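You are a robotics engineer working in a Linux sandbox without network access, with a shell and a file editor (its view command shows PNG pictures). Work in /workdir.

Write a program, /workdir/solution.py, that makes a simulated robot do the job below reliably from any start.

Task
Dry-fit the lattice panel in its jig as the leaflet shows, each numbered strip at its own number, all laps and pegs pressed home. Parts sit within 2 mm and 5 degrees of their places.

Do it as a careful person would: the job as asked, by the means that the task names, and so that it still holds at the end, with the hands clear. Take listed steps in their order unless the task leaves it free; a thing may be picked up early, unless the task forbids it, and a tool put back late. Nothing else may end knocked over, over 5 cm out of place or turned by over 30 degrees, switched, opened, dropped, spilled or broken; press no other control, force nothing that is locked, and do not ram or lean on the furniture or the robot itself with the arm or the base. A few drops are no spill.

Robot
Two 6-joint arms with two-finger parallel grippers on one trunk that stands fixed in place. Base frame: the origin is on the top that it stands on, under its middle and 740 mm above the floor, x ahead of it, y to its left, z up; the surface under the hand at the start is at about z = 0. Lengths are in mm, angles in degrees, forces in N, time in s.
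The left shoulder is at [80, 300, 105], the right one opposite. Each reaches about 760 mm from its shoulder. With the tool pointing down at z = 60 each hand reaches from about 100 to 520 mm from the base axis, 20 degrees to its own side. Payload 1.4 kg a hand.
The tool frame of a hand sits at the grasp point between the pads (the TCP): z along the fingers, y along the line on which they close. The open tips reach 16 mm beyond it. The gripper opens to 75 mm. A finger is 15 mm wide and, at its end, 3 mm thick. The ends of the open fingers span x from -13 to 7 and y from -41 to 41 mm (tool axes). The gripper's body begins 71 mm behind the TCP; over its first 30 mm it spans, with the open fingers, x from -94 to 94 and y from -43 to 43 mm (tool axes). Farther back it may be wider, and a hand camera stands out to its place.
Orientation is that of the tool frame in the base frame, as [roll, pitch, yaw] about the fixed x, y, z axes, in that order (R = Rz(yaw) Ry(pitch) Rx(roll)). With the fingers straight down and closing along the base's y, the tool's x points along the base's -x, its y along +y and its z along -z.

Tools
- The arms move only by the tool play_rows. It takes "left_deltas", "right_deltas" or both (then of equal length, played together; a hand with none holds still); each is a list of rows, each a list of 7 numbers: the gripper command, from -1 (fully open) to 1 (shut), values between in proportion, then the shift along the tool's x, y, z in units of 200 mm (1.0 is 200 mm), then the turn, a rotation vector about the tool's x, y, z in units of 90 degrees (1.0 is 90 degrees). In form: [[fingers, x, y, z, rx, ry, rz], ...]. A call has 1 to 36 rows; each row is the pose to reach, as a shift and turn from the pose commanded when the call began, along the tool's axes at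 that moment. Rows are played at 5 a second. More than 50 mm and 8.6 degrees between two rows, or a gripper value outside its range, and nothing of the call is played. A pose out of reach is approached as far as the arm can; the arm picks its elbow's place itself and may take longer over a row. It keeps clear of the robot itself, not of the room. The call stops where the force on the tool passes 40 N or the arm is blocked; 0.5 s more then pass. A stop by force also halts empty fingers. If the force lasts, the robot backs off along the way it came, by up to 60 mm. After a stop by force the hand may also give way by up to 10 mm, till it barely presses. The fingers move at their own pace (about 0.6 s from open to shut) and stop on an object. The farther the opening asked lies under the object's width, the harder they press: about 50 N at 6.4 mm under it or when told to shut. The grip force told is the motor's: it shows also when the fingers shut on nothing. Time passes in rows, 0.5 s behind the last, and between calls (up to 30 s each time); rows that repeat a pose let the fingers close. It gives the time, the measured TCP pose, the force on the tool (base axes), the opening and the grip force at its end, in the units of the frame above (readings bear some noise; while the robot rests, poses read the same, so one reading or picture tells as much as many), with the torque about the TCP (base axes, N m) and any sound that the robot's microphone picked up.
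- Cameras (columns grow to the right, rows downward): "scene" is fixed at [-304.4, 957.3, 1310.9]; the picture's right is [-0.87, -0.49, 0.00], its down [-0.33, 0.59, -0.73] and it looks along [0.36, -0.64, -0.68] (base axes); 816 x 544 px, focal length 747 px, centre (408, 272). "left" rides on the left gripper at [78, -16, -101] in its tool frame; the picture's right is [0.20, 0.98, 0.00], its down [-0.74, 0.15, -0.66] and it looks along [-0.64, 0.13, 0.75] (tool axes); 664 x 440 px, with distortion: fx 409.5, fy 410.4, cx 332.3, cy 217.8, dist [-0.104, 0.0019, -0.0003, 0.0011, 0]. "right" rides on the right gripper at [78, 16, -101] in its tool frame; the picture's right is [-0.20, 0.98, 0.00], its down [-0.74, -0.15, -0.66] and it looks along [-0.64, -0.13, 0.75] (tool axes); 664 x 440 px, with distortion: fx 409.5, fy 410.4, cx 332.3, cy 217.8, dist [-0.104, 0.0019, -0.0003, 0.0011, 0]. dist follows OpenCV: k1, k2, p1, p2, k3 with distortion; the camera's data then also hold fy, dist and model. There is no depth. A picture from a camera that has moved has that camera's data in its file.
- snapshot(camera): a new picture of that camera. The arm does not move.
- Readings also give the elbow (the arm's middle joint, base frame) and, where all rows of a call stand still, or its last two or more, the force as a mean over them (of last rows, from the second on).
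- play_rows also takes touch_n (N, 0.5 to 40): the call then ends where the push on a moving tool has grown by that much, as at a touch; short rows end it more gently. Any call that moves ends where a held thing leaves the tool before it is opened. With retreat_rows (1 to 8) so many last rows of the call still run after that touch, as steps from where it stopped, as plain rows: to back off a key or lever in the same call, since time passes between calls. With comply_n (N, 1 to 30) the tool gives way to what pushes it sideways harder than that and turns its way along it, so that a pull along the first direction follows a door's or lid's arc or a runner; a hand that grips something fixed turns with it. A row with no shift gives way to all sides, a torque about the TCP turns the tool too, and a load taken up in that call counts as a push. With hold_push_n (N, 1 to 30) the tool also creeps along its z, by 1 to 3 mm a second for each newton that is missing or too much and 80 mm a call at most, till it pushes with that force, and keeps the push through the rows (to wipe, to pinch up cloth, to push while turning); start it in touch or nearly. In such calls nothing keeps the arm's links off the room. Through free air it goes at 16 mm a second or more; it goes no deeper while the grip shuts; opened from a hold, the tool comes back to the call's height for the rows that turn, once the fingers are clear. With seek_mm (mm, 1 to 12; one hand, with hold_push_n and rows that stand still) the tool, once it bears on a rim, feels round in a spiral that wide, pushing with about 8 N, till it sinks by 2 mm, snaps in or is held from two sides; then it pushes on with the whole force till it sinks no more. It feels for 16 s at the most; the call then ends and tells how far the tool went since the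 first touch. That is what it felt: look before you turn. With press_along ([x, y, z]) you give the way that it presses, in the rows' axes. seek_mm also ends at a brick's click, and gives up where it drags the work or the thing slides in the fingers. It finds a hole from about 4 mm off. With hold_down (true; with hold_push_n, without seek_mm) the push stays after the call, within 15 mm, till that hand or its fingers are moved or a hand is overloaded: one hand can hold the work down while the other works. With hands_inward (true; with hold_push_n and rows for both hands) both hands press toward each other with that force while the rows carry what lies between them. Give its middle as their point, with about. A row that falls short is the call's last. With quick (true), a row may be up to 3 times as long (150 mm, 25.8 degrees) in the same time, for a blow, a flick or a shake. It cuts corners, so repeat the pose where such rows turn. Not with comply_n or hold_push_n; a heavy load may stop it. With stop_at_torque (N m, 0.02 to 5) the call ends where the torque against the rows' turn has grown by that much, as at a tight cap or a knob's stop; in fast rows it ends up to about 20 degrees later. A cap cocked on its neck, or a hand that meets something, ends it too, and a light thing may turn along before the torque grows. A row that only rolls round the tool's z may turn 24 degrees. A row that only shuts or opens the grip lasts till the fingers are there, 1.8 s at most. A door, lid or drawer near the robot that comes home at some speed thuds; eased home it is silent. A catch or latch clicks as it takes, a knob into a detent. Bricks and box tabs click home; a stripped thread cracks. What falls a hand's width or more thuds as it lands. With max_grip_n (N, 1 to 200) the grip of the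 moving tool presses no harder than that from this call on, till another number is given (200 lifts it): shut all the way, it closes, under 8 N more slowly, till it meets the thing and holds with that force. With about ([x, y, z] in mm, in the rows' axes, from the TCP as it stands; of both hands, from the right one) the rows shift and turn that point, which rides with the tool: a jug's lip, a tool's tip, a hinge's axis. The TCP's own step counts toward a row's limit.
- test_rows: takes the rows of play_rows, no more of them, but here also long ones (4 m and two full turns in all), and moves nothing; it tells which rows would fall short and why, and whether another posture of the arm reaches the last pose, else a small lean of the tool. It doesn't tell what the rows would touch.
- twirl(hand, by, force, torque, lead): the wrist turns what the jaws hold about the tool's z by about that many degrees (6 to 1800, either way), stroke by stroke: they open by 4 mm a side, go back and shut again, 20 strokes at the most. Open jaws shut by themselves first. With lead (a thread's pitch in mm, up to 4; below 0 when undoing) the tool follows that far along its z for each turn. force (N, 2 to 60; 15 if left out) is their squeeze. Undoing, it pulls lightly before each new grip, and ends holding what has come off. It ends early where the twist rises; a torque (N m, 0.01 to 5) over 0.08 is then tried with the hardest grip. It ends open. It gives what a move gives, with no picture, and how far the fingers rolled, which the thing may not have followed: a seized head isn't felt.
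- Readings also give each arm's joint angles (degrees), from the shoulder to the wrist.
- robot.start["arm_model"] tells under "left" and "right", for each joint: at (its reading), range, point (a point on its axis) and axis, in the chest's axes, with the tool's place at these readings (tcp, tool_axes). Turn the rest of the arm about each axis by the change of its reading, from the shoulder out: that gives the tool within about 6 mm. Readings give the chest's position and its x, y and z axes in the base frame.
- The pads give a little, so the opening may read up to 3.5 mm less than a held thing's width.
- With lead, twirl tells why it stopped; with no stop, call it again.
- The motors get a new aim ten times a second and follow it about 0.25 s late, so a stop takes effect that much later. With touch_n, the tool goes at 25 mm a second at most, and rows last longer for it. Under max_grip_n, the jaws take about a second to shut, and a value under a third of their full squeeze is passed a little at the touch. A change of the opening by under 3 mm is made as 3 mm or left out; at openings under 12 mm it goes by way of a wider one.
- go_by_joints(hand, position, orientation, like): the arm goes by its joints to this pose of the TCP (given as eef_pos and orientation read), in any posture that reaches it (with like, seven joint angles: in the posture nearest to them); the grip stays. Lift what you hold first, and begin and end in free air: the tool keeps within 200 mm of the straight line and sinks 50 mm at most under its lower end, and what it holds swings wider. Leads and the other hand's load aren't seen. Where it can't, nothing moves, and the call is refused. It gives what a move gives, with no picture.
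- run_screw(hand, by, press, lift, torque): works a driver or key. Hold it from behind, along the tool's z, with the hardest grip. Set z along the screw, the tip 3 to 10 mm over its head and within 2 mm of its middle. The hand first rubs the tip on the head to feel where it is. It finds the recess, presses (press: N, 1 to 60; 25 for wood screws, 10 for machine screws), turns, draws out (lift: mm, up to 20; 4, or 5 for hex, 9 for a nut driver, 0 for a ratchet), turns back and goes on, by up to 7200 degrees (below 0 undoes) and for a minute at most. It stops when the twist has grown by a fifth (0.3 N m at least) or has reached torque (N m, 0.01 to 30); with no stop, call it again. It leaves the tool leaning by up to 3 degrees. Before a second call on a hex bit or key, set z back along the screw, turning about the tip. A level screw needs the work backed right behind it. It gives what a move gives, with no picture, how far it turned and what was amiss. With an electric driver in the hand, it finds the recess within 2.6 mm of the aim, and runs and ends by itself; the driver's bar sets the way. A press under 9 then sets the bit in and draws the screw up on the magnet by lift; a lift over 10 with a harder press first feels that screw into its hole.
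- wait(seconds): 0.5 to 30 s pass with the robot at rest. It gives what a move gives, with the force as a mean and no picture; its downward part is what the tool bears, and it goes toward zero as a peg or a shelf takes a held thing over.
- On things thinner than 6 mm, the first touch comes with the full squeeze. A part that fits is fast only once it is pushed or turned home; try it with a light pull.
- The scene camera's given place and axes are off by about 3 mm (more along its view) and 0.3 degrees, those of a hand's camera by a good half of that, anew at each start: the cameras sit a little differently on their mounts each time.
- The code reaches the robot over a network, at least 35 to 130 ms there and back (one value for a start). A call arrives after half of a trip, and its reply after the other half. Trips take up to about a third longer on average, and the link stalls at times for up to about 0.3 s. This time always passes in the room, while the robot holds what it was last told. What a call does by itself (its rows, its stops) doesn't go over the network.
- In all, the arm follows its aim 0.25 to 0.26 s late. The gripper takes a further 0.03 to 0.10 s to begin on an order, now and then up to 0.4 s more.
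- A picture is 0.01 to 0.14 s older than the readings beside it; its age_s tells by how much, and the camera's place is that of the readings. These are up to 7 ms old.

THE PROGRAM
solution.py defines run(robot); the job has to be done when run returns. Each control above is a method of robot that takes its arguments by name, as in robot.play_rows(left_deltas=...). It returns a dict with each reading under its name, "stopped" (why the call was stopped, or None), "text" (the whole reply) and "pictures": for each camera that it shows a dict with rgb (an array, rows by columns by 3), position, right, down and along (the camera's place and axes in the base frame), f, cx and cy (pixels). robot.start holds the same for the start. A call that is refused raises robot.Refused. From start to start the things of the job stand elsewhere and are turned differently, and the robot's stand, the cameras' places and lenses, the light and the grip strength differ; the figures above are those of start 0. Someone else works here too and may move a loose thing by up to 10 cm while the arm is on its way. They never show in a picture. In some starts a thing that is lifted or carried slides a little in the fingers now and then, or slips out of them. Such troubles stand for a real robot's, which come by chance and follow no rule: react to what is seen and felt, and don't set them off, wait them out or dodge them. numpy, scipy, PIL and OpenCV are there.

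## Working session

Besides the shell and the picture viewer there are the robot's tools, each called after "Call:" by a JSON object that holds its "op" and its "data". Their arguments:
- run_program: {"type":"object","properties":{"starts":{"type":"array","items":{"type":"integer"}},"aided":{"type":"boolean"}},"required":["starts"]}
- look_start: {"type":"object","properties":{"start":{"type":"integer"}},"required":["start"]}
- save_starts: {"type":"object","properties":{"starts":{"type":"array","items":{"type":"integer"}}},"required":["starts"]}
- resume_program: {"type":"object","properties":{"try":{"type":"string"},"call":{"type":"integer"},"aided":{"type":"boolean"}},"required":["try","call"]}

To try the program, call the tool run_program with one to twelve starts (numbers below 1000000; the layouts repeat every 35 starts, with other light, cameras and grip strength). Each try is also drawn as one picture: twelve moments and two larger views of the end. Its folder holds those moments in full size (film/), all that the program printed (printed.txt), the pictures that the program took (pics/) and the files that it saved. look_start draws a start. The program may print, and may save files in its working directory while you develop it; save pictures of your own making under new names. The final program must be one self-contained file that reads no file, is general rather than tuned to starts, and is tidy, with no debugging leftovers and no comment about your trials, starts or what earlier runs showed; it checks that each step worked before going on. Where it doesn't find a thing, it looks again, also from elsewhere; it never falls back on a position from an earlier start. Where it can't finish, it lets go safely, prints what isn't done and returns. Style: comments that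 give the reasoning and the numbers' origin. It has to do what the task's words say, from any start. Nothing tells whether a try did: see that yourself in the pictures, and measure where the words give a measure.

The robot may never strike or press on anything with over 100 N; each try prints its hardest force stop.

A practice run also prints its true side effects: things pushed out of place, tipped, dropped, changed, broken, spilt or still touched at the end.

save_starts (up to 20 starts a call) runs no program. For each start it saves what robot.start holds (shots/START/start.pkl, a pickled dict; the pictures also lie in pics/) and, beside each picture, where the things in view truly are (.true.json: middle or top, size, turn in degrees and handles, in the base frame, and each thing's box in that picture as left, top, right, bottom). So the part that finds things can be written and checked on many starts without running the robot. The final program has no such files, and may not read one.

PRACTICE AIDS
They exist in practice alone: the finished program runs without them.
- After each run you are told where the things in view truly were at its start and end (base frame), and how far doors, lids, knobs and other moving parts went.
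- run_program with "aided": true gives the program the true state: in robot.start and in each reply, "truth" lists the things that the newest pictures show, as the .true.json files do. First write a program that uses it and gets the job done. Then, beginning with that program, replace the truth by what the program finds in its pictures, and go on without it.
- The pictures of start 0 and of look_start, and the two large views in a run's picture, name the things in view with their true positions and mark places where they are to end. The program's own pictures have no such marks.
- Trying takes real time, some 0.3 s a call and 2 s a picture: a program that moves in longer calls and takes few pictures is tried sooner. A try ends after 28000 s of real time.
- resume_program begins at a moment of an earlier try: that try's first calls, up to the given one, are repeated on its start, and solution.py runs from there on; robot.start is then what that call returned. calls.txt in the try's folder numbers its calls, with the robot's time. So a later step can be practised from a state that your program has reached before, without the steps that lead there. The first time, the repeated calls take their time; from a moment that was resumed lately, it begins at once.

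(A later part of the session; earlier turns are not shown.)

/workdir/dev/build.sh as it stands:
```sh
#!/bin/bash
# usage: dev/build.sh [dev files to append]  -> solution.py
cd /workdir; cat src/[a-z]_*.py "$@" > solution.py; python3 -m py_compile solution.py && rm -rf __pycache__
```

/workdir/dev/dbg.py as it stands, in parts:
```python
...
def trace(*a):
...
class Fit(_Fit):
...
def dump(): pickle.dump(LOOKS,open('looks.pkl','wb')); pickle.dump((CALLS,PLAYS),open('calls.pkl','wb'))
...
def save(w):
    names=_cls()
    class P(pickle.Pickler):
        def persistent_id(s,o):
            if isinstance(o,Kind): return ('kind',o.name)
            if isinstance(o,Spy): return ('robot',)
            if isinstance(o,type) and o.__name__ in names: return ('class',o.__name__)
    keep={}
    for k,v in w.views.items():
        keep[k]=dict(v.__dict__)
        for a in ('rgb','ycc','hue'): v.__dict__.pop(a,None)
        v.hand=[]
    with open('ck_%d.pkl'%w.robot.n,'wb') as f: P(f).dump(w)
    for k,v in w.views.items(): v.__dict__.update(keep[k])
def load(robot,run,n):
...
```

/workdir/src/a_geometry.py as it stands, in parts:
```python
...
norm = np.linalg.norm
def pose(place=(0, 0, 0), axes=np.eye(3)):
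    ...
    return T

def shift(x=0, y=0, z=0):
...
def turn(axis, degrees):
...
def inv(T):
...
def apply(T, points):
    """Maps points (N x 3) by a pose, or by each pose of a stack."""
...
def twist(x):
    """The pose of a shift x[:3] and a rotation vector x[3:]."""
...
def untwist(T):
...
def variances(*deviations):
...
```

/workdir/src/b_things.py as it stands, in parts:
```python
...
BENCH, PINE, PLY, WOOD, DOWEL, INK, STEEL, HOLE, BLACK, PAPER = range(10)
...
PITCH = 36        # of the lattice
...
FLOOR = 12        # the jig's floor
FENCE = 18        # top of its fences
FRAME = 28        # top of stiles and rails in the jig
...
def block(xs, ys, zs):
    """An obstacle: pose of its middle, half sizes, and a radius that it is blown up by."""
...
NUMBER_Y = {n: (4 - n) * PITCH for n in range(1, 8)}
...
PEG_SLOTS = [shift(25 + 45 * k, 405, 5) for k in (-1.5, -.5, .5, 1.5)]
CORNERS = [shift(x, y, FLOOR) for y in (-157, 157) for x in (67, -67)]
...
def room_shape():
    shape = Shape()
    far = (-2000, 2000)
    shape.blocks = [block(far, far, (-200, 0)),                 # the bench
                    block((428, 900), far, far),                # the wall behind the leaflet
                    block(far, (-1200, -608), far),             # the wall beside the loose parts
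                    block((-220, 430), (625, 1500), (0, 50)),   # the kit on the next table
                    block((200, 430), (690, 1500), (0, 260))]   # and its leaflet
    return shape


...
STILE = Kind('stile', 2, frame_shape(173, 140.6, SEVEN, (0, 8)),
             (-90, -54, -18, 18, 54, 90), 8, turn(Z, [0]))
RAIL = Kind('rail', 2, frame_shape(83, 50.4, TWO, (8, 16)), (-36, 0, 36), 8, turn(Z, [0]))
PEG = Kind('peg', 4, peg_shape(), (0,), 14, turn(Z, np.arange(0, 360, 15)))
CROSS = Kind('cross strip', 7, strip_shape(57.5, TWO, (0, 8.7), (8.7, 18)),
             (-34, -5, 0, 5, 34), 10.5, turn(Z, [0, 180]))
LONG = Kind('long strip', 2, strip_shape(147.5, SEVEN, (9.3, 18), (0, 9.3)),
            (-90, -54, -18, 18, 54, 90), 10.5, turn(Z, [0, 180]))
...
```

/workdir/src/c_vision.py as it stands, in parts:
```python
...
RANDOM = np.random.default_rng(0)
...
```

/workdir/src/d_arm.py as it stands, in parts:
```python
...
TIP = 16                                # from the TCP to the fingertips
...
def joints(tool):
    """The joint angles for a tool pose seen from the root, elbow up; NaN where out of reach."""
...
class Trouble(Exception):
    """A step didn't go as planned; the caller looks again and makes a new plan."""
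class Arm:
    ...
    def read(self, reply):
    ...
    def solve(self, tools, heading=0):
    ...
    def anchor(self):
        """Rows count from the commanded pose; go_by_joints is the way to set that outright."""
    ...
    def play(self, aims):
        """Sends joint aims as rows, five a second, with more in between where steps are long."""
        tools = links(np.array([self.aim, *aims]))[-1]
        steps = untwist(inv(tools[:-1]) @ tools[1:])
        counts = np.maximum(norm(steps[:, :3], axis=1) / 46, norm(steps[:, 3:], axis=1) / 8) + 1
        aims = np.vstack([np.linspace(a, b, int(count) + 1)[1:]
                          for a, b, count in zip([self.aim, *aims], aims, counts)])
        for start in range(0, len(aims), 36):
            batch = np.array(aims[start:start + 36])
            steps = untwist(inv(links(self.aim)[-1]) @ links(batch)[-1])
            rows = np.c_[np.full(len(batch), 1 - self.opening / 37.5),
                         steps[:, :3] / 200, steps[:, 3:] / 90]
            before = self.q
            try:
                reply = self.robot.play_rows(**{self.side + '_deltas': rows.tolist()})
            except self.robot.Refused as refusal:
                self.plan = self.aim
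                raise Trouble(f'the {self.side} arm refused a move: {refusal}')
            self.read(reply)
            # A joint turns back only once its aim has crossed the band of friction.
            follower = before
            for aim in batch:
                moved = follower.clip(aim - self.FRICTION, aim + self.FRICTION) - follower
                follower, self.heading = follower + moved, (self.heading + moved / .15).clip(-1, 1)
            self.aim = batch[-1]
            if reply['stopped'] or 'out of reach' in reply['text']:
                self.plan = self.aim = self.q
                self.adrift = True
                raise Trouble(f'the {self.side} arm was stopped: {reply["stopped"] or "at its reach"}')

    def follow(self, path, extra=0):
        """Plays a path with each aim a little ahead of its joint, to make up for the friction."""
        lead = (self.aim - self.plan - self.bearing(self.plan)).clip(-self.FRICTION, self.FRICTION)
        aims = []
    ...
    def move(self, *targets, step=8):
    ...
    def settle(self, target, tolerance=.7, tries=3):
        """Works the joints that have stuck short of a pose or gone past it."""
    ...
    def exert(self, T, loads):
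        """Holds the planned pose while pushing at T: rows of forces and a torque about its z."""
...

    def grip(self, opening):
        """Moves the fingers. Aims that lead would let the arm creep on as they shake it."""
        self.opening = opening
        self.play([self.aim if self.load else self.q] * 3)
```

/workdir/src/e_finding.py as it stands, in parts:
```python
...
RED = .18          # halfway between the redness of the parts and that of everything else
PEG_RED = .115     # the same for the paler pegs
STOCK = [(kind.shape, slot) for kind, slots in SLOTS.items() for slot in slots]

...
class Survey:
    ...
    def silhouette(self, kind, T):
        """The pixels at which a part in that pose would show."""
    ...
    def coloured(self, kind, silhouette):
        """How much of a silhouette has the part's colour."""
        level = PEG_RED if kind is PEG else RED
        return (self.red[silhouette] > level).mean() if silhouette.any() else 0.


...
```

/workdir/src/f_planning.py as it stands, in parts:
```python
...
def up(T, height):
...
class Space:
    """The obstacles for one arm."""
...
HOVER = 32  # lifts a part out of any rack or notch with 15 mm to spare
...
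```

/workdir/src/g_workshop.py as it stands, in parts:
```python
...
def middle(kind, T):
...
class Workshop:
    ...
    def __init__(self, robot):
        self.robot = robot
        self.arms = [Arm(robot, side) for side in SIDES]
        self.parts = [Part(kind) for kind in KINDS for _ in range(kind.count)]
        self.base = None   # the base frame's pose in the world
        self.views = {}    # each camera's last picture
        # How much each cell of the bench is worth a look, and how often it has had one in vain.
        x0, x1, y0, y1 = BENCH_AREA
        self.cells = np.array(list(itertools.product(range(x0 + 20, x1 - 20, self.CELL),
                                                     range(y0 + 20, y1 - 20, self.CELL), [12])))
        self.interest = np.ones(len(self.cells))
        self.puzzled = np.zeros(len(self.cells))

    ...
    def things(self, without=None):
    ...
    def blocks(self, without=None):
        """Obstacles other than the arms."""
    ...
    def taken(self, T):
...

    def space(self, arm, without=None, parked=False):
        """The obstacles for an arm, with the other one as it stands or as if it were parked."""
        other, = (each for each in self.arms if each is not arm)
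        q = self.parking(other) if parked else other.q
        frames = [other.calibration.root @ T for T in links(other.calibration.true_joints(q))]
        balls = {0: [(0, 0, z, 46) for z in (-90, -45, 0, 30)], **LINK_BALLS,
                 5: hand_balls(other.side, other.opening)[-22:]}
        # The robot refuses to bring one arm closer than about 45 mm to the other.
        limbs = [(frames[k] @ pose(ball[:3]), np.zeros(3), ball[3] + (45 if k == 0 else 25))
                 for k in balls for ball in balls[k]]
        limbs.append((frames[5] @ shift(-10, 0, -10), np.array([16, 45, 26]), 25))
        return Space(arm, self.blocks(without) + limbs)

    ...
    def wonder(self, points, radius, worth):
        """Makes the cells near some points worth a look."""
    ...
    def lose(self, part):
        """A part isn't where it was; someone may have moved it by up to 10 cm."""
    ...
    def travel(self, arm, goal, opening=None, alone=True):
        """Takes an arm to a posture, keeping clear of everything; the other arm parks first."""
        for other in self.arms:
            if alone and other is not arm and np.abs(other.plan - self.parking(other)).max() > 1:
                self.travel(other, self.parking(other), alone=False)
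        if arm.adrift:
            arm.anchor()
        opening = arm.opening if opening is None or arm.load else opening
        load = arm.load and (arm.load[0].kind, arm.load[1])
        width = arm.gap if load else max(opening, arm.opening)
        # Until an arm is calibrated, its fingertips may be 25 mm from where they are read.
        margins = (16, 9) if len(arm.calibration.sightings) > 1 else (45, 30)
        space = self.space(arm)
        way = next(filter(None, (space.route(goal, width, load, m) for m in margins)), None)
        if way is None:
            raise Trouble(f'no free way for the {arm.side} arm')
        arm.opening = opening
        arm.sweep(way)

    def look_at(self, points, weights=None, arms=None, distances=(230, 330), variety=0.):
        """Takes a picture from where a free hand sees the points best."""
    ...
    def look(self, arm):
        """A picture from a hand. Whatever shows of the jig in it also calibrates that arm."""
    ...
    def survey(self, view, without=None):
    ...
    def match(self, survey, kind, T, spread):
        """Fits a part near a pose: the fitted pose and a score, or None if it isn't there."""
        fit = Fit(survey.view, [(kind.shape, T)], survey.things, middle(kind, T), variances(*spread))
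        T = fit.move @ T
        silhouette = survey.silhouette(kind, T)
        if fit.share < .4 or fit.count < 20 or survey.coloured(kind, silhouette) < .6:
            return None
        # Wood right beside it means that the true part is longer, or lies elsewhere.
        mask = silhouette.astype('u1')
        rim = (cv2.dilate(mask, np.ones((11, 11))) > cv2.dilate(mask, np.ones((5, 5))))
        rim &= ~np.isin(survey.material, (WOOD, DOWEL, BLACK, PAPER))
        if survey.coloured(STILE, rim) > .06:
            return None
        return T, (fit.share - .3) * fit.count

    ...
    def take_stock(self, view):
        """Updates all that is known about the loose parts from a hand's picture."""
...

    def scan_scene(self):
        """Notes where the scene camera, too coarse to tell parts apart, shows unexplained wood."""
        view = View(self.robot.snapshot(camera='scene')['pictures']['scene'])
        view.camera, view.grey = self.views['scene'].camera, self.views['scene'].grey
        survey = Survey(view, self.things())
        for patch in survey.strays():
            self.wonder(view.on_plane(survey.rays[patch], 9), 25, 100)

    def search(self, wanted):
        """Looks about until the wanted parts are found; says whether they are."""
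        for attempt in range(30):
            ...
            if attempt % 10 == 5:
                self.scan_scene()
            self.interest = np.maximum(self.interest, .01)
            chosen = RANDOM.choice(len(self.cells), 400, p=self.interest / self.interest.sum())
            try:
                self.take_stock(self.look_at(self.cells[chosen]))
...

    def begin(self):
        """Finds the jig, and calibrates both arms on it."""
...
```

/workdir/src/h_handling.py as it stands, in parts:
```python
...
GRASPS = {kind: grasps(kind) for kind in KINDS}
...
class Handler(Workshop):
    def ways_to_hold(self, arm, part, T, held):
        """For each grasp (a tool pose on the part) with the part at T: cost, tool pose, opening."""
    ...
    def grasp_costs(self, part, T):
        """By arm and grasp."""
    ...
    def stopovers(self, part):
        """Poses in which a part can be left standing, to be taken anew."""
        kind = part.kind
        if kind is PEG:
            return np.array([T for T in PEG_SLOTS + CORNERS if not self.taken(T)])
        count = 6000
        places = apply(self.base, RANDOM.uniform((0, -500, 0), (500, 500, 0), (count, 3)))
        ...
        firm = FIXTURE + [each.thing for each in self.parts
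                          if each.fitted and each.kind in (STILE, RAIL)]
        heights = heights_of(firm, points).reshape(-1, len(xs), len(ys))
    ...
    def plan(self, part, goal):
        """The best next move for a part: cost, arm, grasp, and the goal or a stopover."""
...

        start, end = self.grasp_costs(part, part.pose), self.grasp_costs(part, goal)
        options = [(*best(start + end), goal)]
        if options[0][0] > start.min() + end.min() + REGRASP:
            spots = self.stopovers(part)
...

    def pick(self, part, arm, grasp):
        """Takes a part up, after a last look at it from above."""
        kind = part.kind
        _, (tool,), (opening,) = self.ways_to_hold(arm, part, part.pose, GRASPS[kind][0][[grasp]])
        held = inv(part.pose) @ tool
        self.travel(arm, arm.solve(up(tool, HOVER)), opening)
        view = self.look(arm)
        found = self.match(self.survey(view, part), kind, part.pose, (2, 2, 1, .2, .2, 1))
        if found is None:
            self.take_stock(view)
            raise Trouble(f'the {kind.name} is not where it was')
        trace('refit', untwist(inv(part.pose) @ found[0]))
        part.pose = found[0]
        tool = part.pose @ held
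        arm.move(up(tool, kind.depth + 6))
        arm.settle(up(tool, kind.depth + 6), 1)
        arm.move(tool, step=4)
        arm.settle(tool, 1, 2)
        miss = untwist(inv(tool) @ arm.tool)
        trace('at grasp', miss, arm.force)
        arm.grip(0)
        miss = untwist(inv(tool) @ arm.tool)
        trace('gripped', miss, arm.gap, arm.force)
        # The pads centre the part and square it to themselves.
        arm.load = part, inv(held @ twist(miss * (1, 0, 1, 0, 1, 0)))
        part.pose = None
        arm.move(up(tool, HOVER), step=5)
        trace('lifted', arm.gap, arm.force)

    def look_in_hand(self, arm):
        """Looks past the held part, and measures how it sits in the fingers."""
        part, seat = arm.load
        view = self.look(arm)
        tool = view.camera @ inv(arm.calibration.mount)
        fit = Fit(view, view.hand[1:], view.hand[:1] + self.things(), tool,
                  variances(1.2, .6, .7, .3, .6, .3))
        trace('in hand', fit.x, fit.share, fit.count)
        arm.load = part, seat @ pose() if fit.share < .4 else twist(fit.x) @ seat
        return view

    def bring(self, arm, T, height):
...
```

```bash
cd /workdir && python3 - <<'E'
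s=open('src/e_finding.py').read()
s=s.replace('''PEG_RED = .115     # the same for the paler pegs
''','')
s=s.replace('''        level = PEG_RED if kind is PEG else RED
        return (self.red[silhouette] > level).mean() if silhouette.any() else 0.
''','''        level, rim = RED, self.rim(silhouette)
        if kind is PEG and rim.any():  # thin and pale, but about 0.1 redder than what is around it
            level = np.median(self.red[rim]) + .05
        return (self.red[silhouette] > level).mean() if silhouette.any() else 0.

    def rim(self, silhouette):
        """The pixels around a silhouette at which no wood is expected."""
        mask = silhouette.astype('u1')
        return ((cv2.dilate(mask, np.ones((11, 11))) > cv2.dilate(mask, np.ones((5, 5))))
                & ~np.isin(self.material, (WOOD, DOWEL, BLACK, PAPER)))
''')
open('src/e_finding.py','w').write(s)

s=open('src/g_workshop.py').read()
s=s.replace('''        if fit.share < .4 or fit.count < 20 or survey.coloured(kind, silhouette) < .6:
            return None
        # Wood right beside it means that the true part is longer, or lies elsewhere.
        mask = silhouette.astype('u1')
        rim = (cv2.dilate(mask, np.ones((11, 11))) > cv2.dilate(mask, np.ones((5, 5))))
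        rim &= ~np.isin(survey.material, (WOOD, DOWEL, BLACK, PAPER))
        if survey.coloured(STILE, rim) > .06:
            return None
''','''        share, count = (.2, 10) if kind is PEG else (.4, 20)  # a round peg has soft edges
        if fit.share < share or fit.count < count or survey.coloured(kind, silhouette) < .6:
            return None
        # Wood right beside it means that the true part is longer, or lies elsewhere.
        if survey.coloured(STILE, survey.rim(silhouette)) > .06:
            return None
''')
s=s.replace('''        space = self.space(arm)
        way =''','''        space = self.space(arm, low=FENCE + 2)  # a part may have been put anywhere on the bench
        way =''')
s=s.replace('''    def space(self, arm, without=None, parked=False):''','''    def space(self, arm, without=None, parked=False, low=0):''')
s=s.replace('''        return Space(arm, self.blocks(without) + limbs)''','''        floor = block((-2000, 2000), (-2000, 2000), (-200, low))
        return Space(arm, self.blocks(without) + limbs + [floor])''')
s=s.replace('''        self.scan_scene()
        for arm in self.arms:
            # The jig's half''','''        self.scan_scene()
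        self.wonder(np.array(PEG_SLOTS)[:, :3, 3], 25, 200)  # too pale to show in that picture
        for arm in self.arms:
            # The jig's half''')
s=s.replace('''    def scan_scene(self):''','''    def read_numbers(self):
        """Looks closer at the cross strips whose numbers are in doubt."""
        strips = [part for part in self.parts if part.kind is CROSS and part.pose is not None]
        for _ in range(10):
            numbers = [part.number for part in strips]
            doubtful = [part for part in strips if not part.fitted
                        and (part.number is None or numbers.count(part.number) > 1)]
            if not doubtful:
                return
            for part in doubtful:
                part.tallies = np.zeros(7)
            bars = [(x, 0, CROSS.height) for x in (-16, 0, 16)]
            points = np.vstack([apply(part.pose, bars) for part in doubtful])
            self.take_stock(self.look_at(points, distances=(150, 230), variety=.5))
            strips = [part for part in strips if part.pose is not None]

    def scan_scene(self):''')
open('src/g_workshop.py','w').write(s)

s=open('src/b_things.py').read()
s=s.replace('''    shape.blocks = [block(far, far, (-200, 0)),                 # the bench
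                    block((428''','''    shape.blocks = [block((428''')
open('src/b_things.py','w').write(s)

s=open('src/h_handling.py').read()
s=s.replace('''        if kind is PEG:
            return np.array([T for T in PEG_SLOTS + CORNERS if not self.taken(T)])
''','')
s=s.replace('''                          if each.fitted and each.kind in (STILE, RAIL)]''','''                          if each.fitted and each.kind in (STILE, RAIL) and kind is not PEG]''')
s=s.replace('''        start, end = self.grasp_costs(part, part.pose), self.grasp_costs(part, goal)
''','''        start, end = self.grasp_costs(part, part.pose), self.grasp_costs(part, goal)
        start += RANDOM.uniform(0, 2 * self.setbacks, start.shape)  # so as not to fail alike again
''')
i=s.index('    def pick(self')
s=s[:i]+'''    def pick(self, part, arm, grasp):
        """Takes a part up, after a last look at it from above."""
        kind = part.kind
        _, (tool,), (opening,) = self.ways_to_hold(arm, part, part.pose, GRASPS[kind][0][[grasp]])
        held = inv(part.pose) @ tool
        self.travel(arm, arm.solve(up(tool, HOVER)), opening)
        view = self.look(arm)
        found = self.match(self.survey(view, part), kind, part.pose, (2, 2, 1, .2, .2, 1))
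        if found is None:
            self.lose(part)
            self.take_stock(view)
            raise Trouble(f'the {kind.name} is not where it was')
        trace('refit', untwist(inv(part.pose) @ found[0]))
        part.pose = found[0]
        tool = part.pose @ held
        arm.move(up(tool, kind.depth + 6))
        arm.settle(up(tool, kind.depth + 6), 1)
        arm.move(tool, step=4)
        arm.settle(tool, 1, 2)
        if arm.tool[2, 3] > tool[2, 3] + 3:
            raise Trouble(f'the fingers did not get down beside the {kind.name}')
        arm.grip(0)
        miss = untwist(inv(tool) @ arm.tool)
        trace('gripped', miss, arm.gap, arm.force)
        if not arm.holds(kind):
            arm.grip(opening)
            self.lose(part)
            raise Trouble(f'the fingers did not close on the {kind.name}')
        # The pads centre the part and square it to themselves.
        arm.load = part, inv(held @ twist(miss * (1, 0, 1, 0, 1, 0)))
        part.pose, part.fitted = None, False
        arm.move(up(tool, HOVER), step=5)

    def look_in_hand(self, arm):
        """Looks past the held part, and measures how it sits in the fingers."""
        part, seat = arm.load
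        view = self.look(arm)
        tool = view.camera @ inv(arm.calibration.mount)
        still, slid = (Fit(view, view.hand[1:], view.hand[:1] + self.things(), tool, variances(*spread))
                       for spread in ((1.2, .6, .7, .3, .6, .3), (3, .6, 3, .3, 4, .3)))
        trace('in hand', still.x, still.share, still.count, '|', slid.x, slid.share, slid.count)
        fit = slid if slid.share > still.share + .12 else still
        if fit.share > .4:
            arm.load = part, twist(fit.x) @ seat

    def bring(self, arm, T, height):
        """Carries the held part to some height over T; returns the pose that it is to get there."""
        part, seat = arm.load
        (cost,), (tool,), _ = self.ways_to_hold(arm, part, up(T, 2.5), inv(seat)[None])
        tool = up(tool, -2.5)
        if np.isinf(cost):
            raise Trouble(f'the {part.kind.name} can not be brought there as it is held')
        self.travel(arm, arm.solve(up(tool, HOVER)))
        arm.move(up(tool, height + 6), step=5)
        self.look_in_hand(arm)
        return tool @ seat

    def set_down(self, arm, T):
        """Stands the held part on a level surface."""
        T = self.bring(arm, T, 6)
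        arm.move(up(T, -1.5) @ inv(arm.load[1]), step=2)
        trace('down', arm.offset(T), arm.force)
        if arm.offset(T)[Z] > 3:
            raise Trouble(f'something is in the way of the {arm.load[0].kind.name}')
        self.release(arm, T @ twist(arm.offset(T) * (1, 1, 0, 0, 0, 1)))

    def release(self, arm, T):
        part, _ = arm.load
        arm.relax()
        arm.load, part.pose = None, T
        arm.grip(part.kind.width + 9)
        arm.move(up(arm.planned, HOVER), step=6)

'''
open('src/h_handling.py','w').write(s)

s=open('src/d_arm.py').read()
s=s.replace('''    def grip(self, opening):
        """Moves the fingers. Aims that lead would let the arm creep on as they shake it."""
        self.opening = opening
        self.play([self.aim if self.load else self.q] * 3)
''','''    def relax(self):
        """Takes all push off the joints."""
        self.plan = self.q
        self.play([self.q] * 2)

    def grip(self, opening):
        """Moves the fingers. Aims that lead would let the arm creep on as they shake it."""
        self.opening, self.plan = opening, self.q
        self.play([self.q] * 3)

    def holds(self, kind):
        return -3.6 < self.gap - kind.width < 2  # the pads give by up to 3.5 mm

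    def offset(self, T):
        """Where the held part is, as a twist from T."""
        return untwist(inv(T) @ self.tool @ self.load[1])
''')
s=s.replace('''                raise Trouble(f'the {self.side} arm was stopped: {reply["stopped"] or "at its reach"}')
''','''                raise Trouble(f'the {self.side} arm was stopped: {reply["stopped"] or "at its reach"}')
            if self.load and not self.holds(self.load[0].kind):
                self.plan = self.aim
                raise Trouble(f'the {self.load[0].kind.name} has slipped out of the fingers')
''')
open('src/d_arm.py','w').write(s)
s=open('src/g_workshop.py').read()
s=s.replace('''        self.views = {}    # each camera's last picture
''','''        self.views = {}    # each camera's last picture
        self.setbacks = 0  # since the last part went in
''')
open('src/g_workshop.py','w').write(s)
E
cat > src/j_job.py <<'E'

# ------------------------------------------------------------------------------------------------
# The job
# ------------------------------------------------------------------------------------------------

class Step:
    """A step of the leaflet.

    places: pose by number or name. ledges: the heights over its place at which a part may catch.
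    aside: how far along its y it is offered, where a chamfer of the jig allows for that.
    firm: the push that brings it home.
    """

    def __init__(self, kind, places, ledges, aside=0., firm=12):
        self.kind, self.places, self.ledges = kind, places, ledges
        self.aside, self.firm = aside, firm


STEPS = [
    Step(STILE, {'far': shift(67, 0, FLOOR) @ turn(Z, 90),
                 'near': shift(-67, 0, FLOOR) @ turn(Z, -90)}, (6,), aside=1),
    Step(RAIL, {'right': shift(0, -157, FLOOR),
                'left': shift(0, 157, FLOOR) @ turn(Z, 180)}, (16, 8, 6), aside=-.7),
    Step(PEG, dict(zip(('far right', 'near right', 'far left', 'near left'), CORNERS)), (16,),
         firm=20),
    Step(CROSS, {number: shift(0, y, FLOOR) for number, y in NUMBER_Y.items()}, (16,)),
    Step(LONG, {'far': shift(PITCH / 2, 0, FLOOR) @ turn(Z, 90),
                'near': shift(-PITCH / 2, 0, FLOOR) @ turn(Z, 90)}, (18, 16, 8.7)),
]


class Builder(Handler):
    def wiggle(self, arm, T, push, side):
        """Pushes the held part down at T while it is rubbed to and fro, in all directions in turn.

        The wrist gives 4 mm to a newton, so forces decide where the part goes rather than aims.
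        The strokes die away, which leaves it in their middle.
        """
        part, seat = arm.load
        arm.plan = arm.solve(T @ inv(seat), arm.heading)
        t = np.arange(1, 19)
        heading = RANDOM.uniform(0, 2 * np.pi) + t * np.pi / t[-1]
        size = side * np.minimum(t / 3, (t[-1] - t) / 8).clip(0, 1)
        stroke = size * np.sin(t * np.pi / 2)
        twisting = size * np.sin(t * 2 * np.pi / 3) * .3 * part.kind.length / 1000
        arm.exert(T, np.c_[stroke * np.cos(heading), stroke * np.sin(heading),
                           np.full(len(t), -push), twisting])

    def press(self, arm, T, force):
        """Presses the held part down, and eases off: the arm bends under the push."""
        for push, rows in ((force, 4), (3, 2)):
            here = T @ shift(*arm.offset(T)[:3].clip((-1, -1, 0), (1, 1, 99)))
            arm.plan = arm.solve(here @ inv(arm.load[1]), arm.heading)
            arm.exert(here, np.outer(np.minimum(np.arange(1, rows + 1) / (rows - 1), 1),
                                     (0, 0, -push, 0)))

    def sink(self, arm, step, T):
        """Works the held part down from just over its highest ledge until it is home."""
        tool, centre = T @ inv(arm.load[1]), np.zeros(2)
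        arm.move(up(tool, step.ledges[0] + 3), step=2)
        arm.settle(up(tool, step.ledges[0] + 3), .8, 2)
        note('', arm.offset(T))
        for ledge in (*step.ledges, 0):
            # On a ledge the height reads up to 2 mm low; 4.5 mm beyond it the push is about 4 N.
            passed = max(ledge - 3.3, 3)
            if arm.offset(T)[Z] > passed:
                arm.move(up(tool, max(ledge - 4.5, -1.5)), step=2.5)
                note('v', arm.offset(T))
            stuck = 0
            while (height := arm.offset(T)[Z]) > passed:
                if stuck == 9:
                    raise Trouble(f'the {step.kind.name} is stuck {height:.0f} mm over its place')
                self.wiggle(arm, T @ shift(*centre, height), 3, 1.5 + .5 * stuck)
                note('~', arm.offset(T))
                centre = (centre - .4 * arm.offset(T)[:2]).clip(-4, 4)
                if step.kind is PEG or stuck in (4, 7):
                    self.press(arm, T, step.firm + stuck)
                    note('p', arm.offset(T))
                stuck += arm.offset(T)[Z] > height - 1.2
        for extra in (0, 4, 8):
            self.press(arm, T, step.firm + extra)
            note('P', arm.offset(T))
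            if arm.offset(T)[Z] < 1.2:
                return
            self.wiggle(arm, up(T, arm.offset(T)[Z]), 5, 3)
        raise Trouble(f'the {step.kind.name} does not go home')

    def fit(self, arm, step, T):
        part, _ = arm.load
        T = self.bring(arm, T, step.ledges[0])
        self.sink(arm, step, T @ shift(y=step.aside))
        if step.kind is STILE:  # against its fence, which leaves the most room for the rails
            arm.exert(T, np.array([(0, -3, -1, 0)] * 3))
        self.release(arm, T)
        part.fitted = True

    def open_places(self, step):
        return {name: T for name, T in step.places.items()
                if not any(part.fitted and norm(part.pose[:3, 3] - T[:3, 3]) < 12
                           for part in self.parts)}

    def next_move(self, step):
        """The cheapest move toward an open place: part, place, arm, grasp and where to."""
        loose = [part for part in self.parts if part.kind is step.kind and not part.fitted]
        self.search(loose)
        if step.kind is CROSS:
            self.read_numbers()
        moves = []
        for name, goal in self.open_places(step).items():
            moves += [(self.plan(part, goal), part, goal) for part in loose if part.pose is not None
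                      and (step.kind is not CROSS or part.number == name)]
            moves = [move for move in moves if np.isfinite(move[0][0])]
            if moves and not self.setbacks:
                break
        if not moves:
            raise Trouble(f'no {step.kind.name} is found that can be brought to its place')
        (cost, arm, grasp, target), part, goal = min(moves, key=lambda move: move[0][0])
        trace('plan', cost, part.kind.name, arm.side, untwist(GRASPS[part.kind][0][grasp]), untwist(part.pose), '->', 'goal' if target is goal else 'stop', untwist(target))
        return part, goal, arm, grasp, target

    def advance(self, step):
        """Moves one part, to its place or to a stopover."""
        part, goal, arm, grasp, target = self.next_move(step)
        self.pick(part, arm, grasp)
        if target is not goal:
            return self.set_down(arm, target)
        for tries_left in (2, 1, 0):
            try:
                self.fit(arm, step, goal)
                self.setbacks = 0
                return
            except Trouble as trouble:
                if not tries_left or not arm.load or not arm.holds(part.kind):
                    raise
                print(f'Trying again, as {trouble}.')
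                self.withdraw(arm)

    def withdraw(self, arm):
        """Lifts a hand straight up, if it is down among the parts."""
        if arm.adrift:
            arm.anchor()
        arm.relax()
        lowest = (arm.tool @ arm.load[1] if arm.load else arm.tool @ shift(z=TIP))[2, 3]
        if lowest < FRAME + 16:
            arm.move(up(arm.planned, min(FRAME + 16 - lowest, HOVER + 4)), step=5)

    def free_hands(self):
        """After a setback: notes what was dropped, and stands down what is still held."""
        for arm in self.arms:
            if arm.load and not arm.holds(arm.load[0].kind):
                part, seat = arm.load
                arm.load, part.pose = None, arm.tool @ seat
                trace('DROPPED', part.kind.name, untwist(part.pose))
                self.lose(part)
            if arm.load or arm.tool[2, 3] < 100:
                self.withdraw(arm)
            if arm.load:
                part, seat = arm.load
                spots = self.stopovers(part)
                costs = [self.ways_to_hold(arm, part, T, inv(seat)[None])[0][0] for T in spots]
                self.set_down(arm, spots[np.argmin(costs + RANDOM.uniform(0, 1, len(costs)))])

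    def build(self):
        self.begin()
        self.search(self.parts)
        for _ in range(120):
            step = next((step for step in STEPS if self.open_places(step)), None)
            if step is None or self.setbacks > 12:
                return
            try:
                checkpoint(self)
                self.free_hands()
                self.advance(step)
            except Trouble as trouble:
                print(f'Setback: {trouble}.')
                self.setbacks += 1

E
cat > dev/xlib.py <<'E'
NOTES=[]
def note(tag,o):
    if tag=='' and NOTES: flush()
    NOTES.append(tag+'%.1f,%.1f,%.1f'%tuple(o[:3]))
def flush():
    if NOTES: print('    sink',len(NOTES),' '.join(NOTES)); NOTES.clear()
def checkpoint(w):
    flush(); save(w); print('ck',w.robot.n,'t',round(w.robot.clock))
def guarded(w,f):
    try: f()
    except Exception: traceback.print_exc()
    flush(); dump()
    print('END calls',w.robot.n,'pics',w.robot.pics,'cpu',round(time.process_time()),'open',[(s.kind.name,n) for s in STEPS for n in w.open_places(s)])
def resumed(robot,run,n):
    w=load(robot,run,n); w.__class__=Builder; w.__dict__.setdefault('setbacks',0)
    w.begin=lambda: None
    return w
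E
cat > dev/x2.py <<'E'
def run(robot):
    w=resumed(robot,'020',797)
    guarded(w,w.build)
E
python3 - <<'E'
s=open('/workdir/dev/dbg.py').read()
s=s.replace("    with open('ck_%d.pkl'%w.robot.n,'wb') as f: P(f).dump(w)\n","    b=w.__dict__.pop('begin',None)\n    with open('ck_%d.pkl'%w.robot.n,'wb') as f: P(f).dump(w)\n")
open('/workdir/dev/dbg.py','w').write(s)
E
dev/build.sh dev/dbg.py dev/xlib.py dev/x2.py
```

```text
(no output)
```

Call:
{"op": "resume_program", "data": {"try": "020_start3", "call": 797}}

```text
start 3: the program ran to its end; ended at 4404 s after 1033 calls; force stops 0; side effects: none; picture: runs/021_start3/film.png
truly, at the start (base frame, mm): frame stile middle [321.0, -219.0, 8.0], turned -5.0 degrees; frame rail middle [352.0, -410.0, 8.0], turned 60.0 degrees; frame stile middle [346.0, -291.0, 8.0], turned -2.0 degrees; frame rail middle [513.0, -419.0, 8.0], turned -45.0 degrees; numbered cross strip middle [147.0, 181.0, 9.0], turned -69.0 degrees; numbered cross strip middle [253.0, 305.0, 16.0], turned -90.0 degrees; numbered cross strip middle [310.0, 222.0, 9.0], turned 6.0 degrees; numbered cross strip middle [335.0, 305.0, 16.0], turned -90.0 degrees; numbered cross strip middle [376.0, 305.0, 16.0], turned -90.0 degrees; numbered cross strip middle [417.0, 305.0, 16.0], turned -90.0 degrees; numbered cross strip middle [458.0, 305.0, 16.0], turned -90.0 degrees; long notched strip middle [461.0, 15.0, 16.0], turned -90.0 degrees; long notched strip middle [499.0, 15.0, 16.0], turned -90.0 degrees; corner peg middle [267.0, 420.0, 23.0], turned -90.0 degrees; corner peg middle [312.0, 420.0, 23.0], turned -90.0 degrees; corner peg middle [357.0, 420.0, 23.0], turned -90.0 degrees
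truly, at the end (base frame, mm): frame stile middle [243.0, 15.0, 20.0], turned -90.0 degrees; frame rail middle [230.0, 182.0, 28.0], turned 180.0 degrees; frame stile middle [377.0, 15.0, 20.0], turned 90.0 degrees; frame rail middle [310.0, -142.0, 20.0], turned 0.0 degrees; numbered cross strip middle [309.0, 14.0, 21.0], turned -180.0 degrees; numbered cross strip middle [309.0, 122.0, 21.0], turned -180.0 degrees; numbered cross strip middle [310.0, -58.0, 21.0], turned 0.0 degrees; numbered cross strip middle [309.0, 50.0, 21.0], turned 0.0 degrees; numbered cross strip middle [310.0, -94.0, 21.0], turned -180.0 degrees; numbered cross strip middle [309.0, 86.0, 21.0], turned 0.0 degrees; numbered cross strip middle [309.0, -22.0, 21.0], turned -180.0 degrees; long notched strip middle [327.0, 15.0, 21.0], turned -90.0 degrees; long notched strip middle [291.0, 14.0, 21.0], turned -90.0 degrees; corner peg middle [163.0, 182.0, 38.0], turned -150.0 degrees; corner peg middle [243.0, -142.0, 30.0], turned -165.0 degrees; leaflet middle [624.0, 15.0, 133.0], turned -90.0 degrees
   -30.09] -> goal [-18.   0.  12.   0.   0.  90.]
    1702 refit [ 0.07 -0.18  0.23 -0.11 -0.08  0.37]
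    1710 gripped [ 0.32  0.66  0.85 -0.17  0.09 -0.04] 5.0 [0.4 1.3 0. ]
    1714 in hand [-0.4  -0.07 -0.25  0.07  0.01  0.04] 0.33 55 | [-0.25  0.04 -0.78  0.03 -0.22 -0.02] 0.34 54
Trying again, as the long strip is stuck 6 mm over its place.
    1740 in hand [ 0.71 -0.11  0.41  0.31 -1.1   0.44] 0.31 50 | [-0.33  0.02  0.12  0.06 -3.44 -0.01] 0.33 48
    sink 17 1.4,-0.2,21.0 v0.4,-0.2,16.8 ~-0.8,-0.2,14.8 ~-1.9,-0.6,13.1 v-1.4,-1.7,12.7 v-0.7,-0.4,7.4 ~-0.7,0.4,7.0 ~-1.0,0.1,6.7 ~-0.3,0.9,6.9 ~-0.5,0.2,6.8 ~-0.7,-0.1,6.7 p-2.0,-1.3,6.2 ~-0.1,0.3,6.8 ~-0.4,0.5,6.5 ~-0.5,0.3,6.5 p-0.7,0.4,5.8 ~0.2,1.4,6.3
Trying again, as the long strip is stuck 6 mm over its place.
    1765 in hand [ 0.5  -0.15  0.29  0.24 -0.98  0.44] 0.33 51 | [-0.24  0.01 -0.49  0.02 -3.42  0.  ] 0.38 50
    sink 16 0.1,0.6,20.1 v-0.1,0.3,14.5 v0.1,0.4,14.0 ~-2.1,0.5,9.4 v-0.2,0.2,6.9 ~-1.2,0.1,6.4 ~-0.4,0.4,6.2 ~-1.5,-0.4,6.4 ~-0.5,0.2,6.2 ~-0.8,-0.2,6.0 p-1.0,0.3,5.6 ~0.2,0.1,6.5 ~0.3,1.2,6.2 ~-0.4,-0.9,6.3 p-0.5,0.2,5.5 ~0.3,0.9,6.0
Setback: the long strip is stuck 6 mm over its place.
    sink 16 -0.5,1.6,20.3 v0.1,1.5,14.1 v0.5,1.1,13.7 ~-1.6,0.2,8.9 v-0.5,-0.3,6.7 ~-1.3,-0.6,6.2 ~-0.3,0.6,6.0 ~-0.7,-0.2,6.2 ~-1.2,-0.5,5.8 ~0.0,0.9,6.0 p-1.1,-0.1,5.7 ~-0.6,-0.5,5.8 ~0.5,0.5,6.1 ~0.3,1.1,5.9 p-0.4,0.5,5.6 ~1.1,0.6,6.2
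ck 1785 t 4317
    1790 look right [-0.2  -0.89  0.87 -0.01 -0.17 -0.07] 0.38 545
    1790 in hand [ 1.33 -0.43  0.36  0.75 -1.12  0.36] 0.41 60 | [ 0.79 -0.23 -0.56  0.44 -3.24 -0.02] 0.41 59
    1791 down [10.19  2.21 16.97  0.15 -2.97  0.61] [-0.5 -3.6  4.4]
Setback: something is in the way of the long strip.
ck 1791 t 4330
    1797 in hand [ 0.27 -0.09  1.19 -0.25 -0.73 -0.14] 0.75 60 | [-0.49 -0.19  2.02 -0.35 -1.14 -0.23] 0.77 61
    1798 down [-0.61  1.58 -1.    0.03 -0.    0.09] [ 0.4 -0.6  1.2]
    1801 plan 4.59 long strip right [-56.1    0.    24.21   0.   170.     0.  ] [ 102.66 -451.42    0.     -0.      0.    -44.91] -> goal [-18.   0.  12.   0.   0.  90.]
    1803 refit [-0.2   1.14  0.08 -0.09 -0.02  0.47]
    1811 gripped [ 0.99  2.47  0.5  -0.13 -0.06 -0.15] 5.0 [-0.3 -0.5 -0.3]
    1816 in hand [ 0.23 -0.17 -0.3   0.24  0.14  0.11] 0.29 46 | [ 1.12  0.04 -1.28  0.16  0.2   0.02] 0.28 46
    sink 8 1.7,0.1,19.7 v2.1,0.2,13.4 v1.9,-0.0,10.9 v1.5,0.1,8.5 ~1.1,0.1,8.3 ~0.6,-0.2,8.0 ~-2.2,1.4,0.5 P-0.8,1.2,-0.6
END calls 1830 pics 52 cpu 41 open []
```

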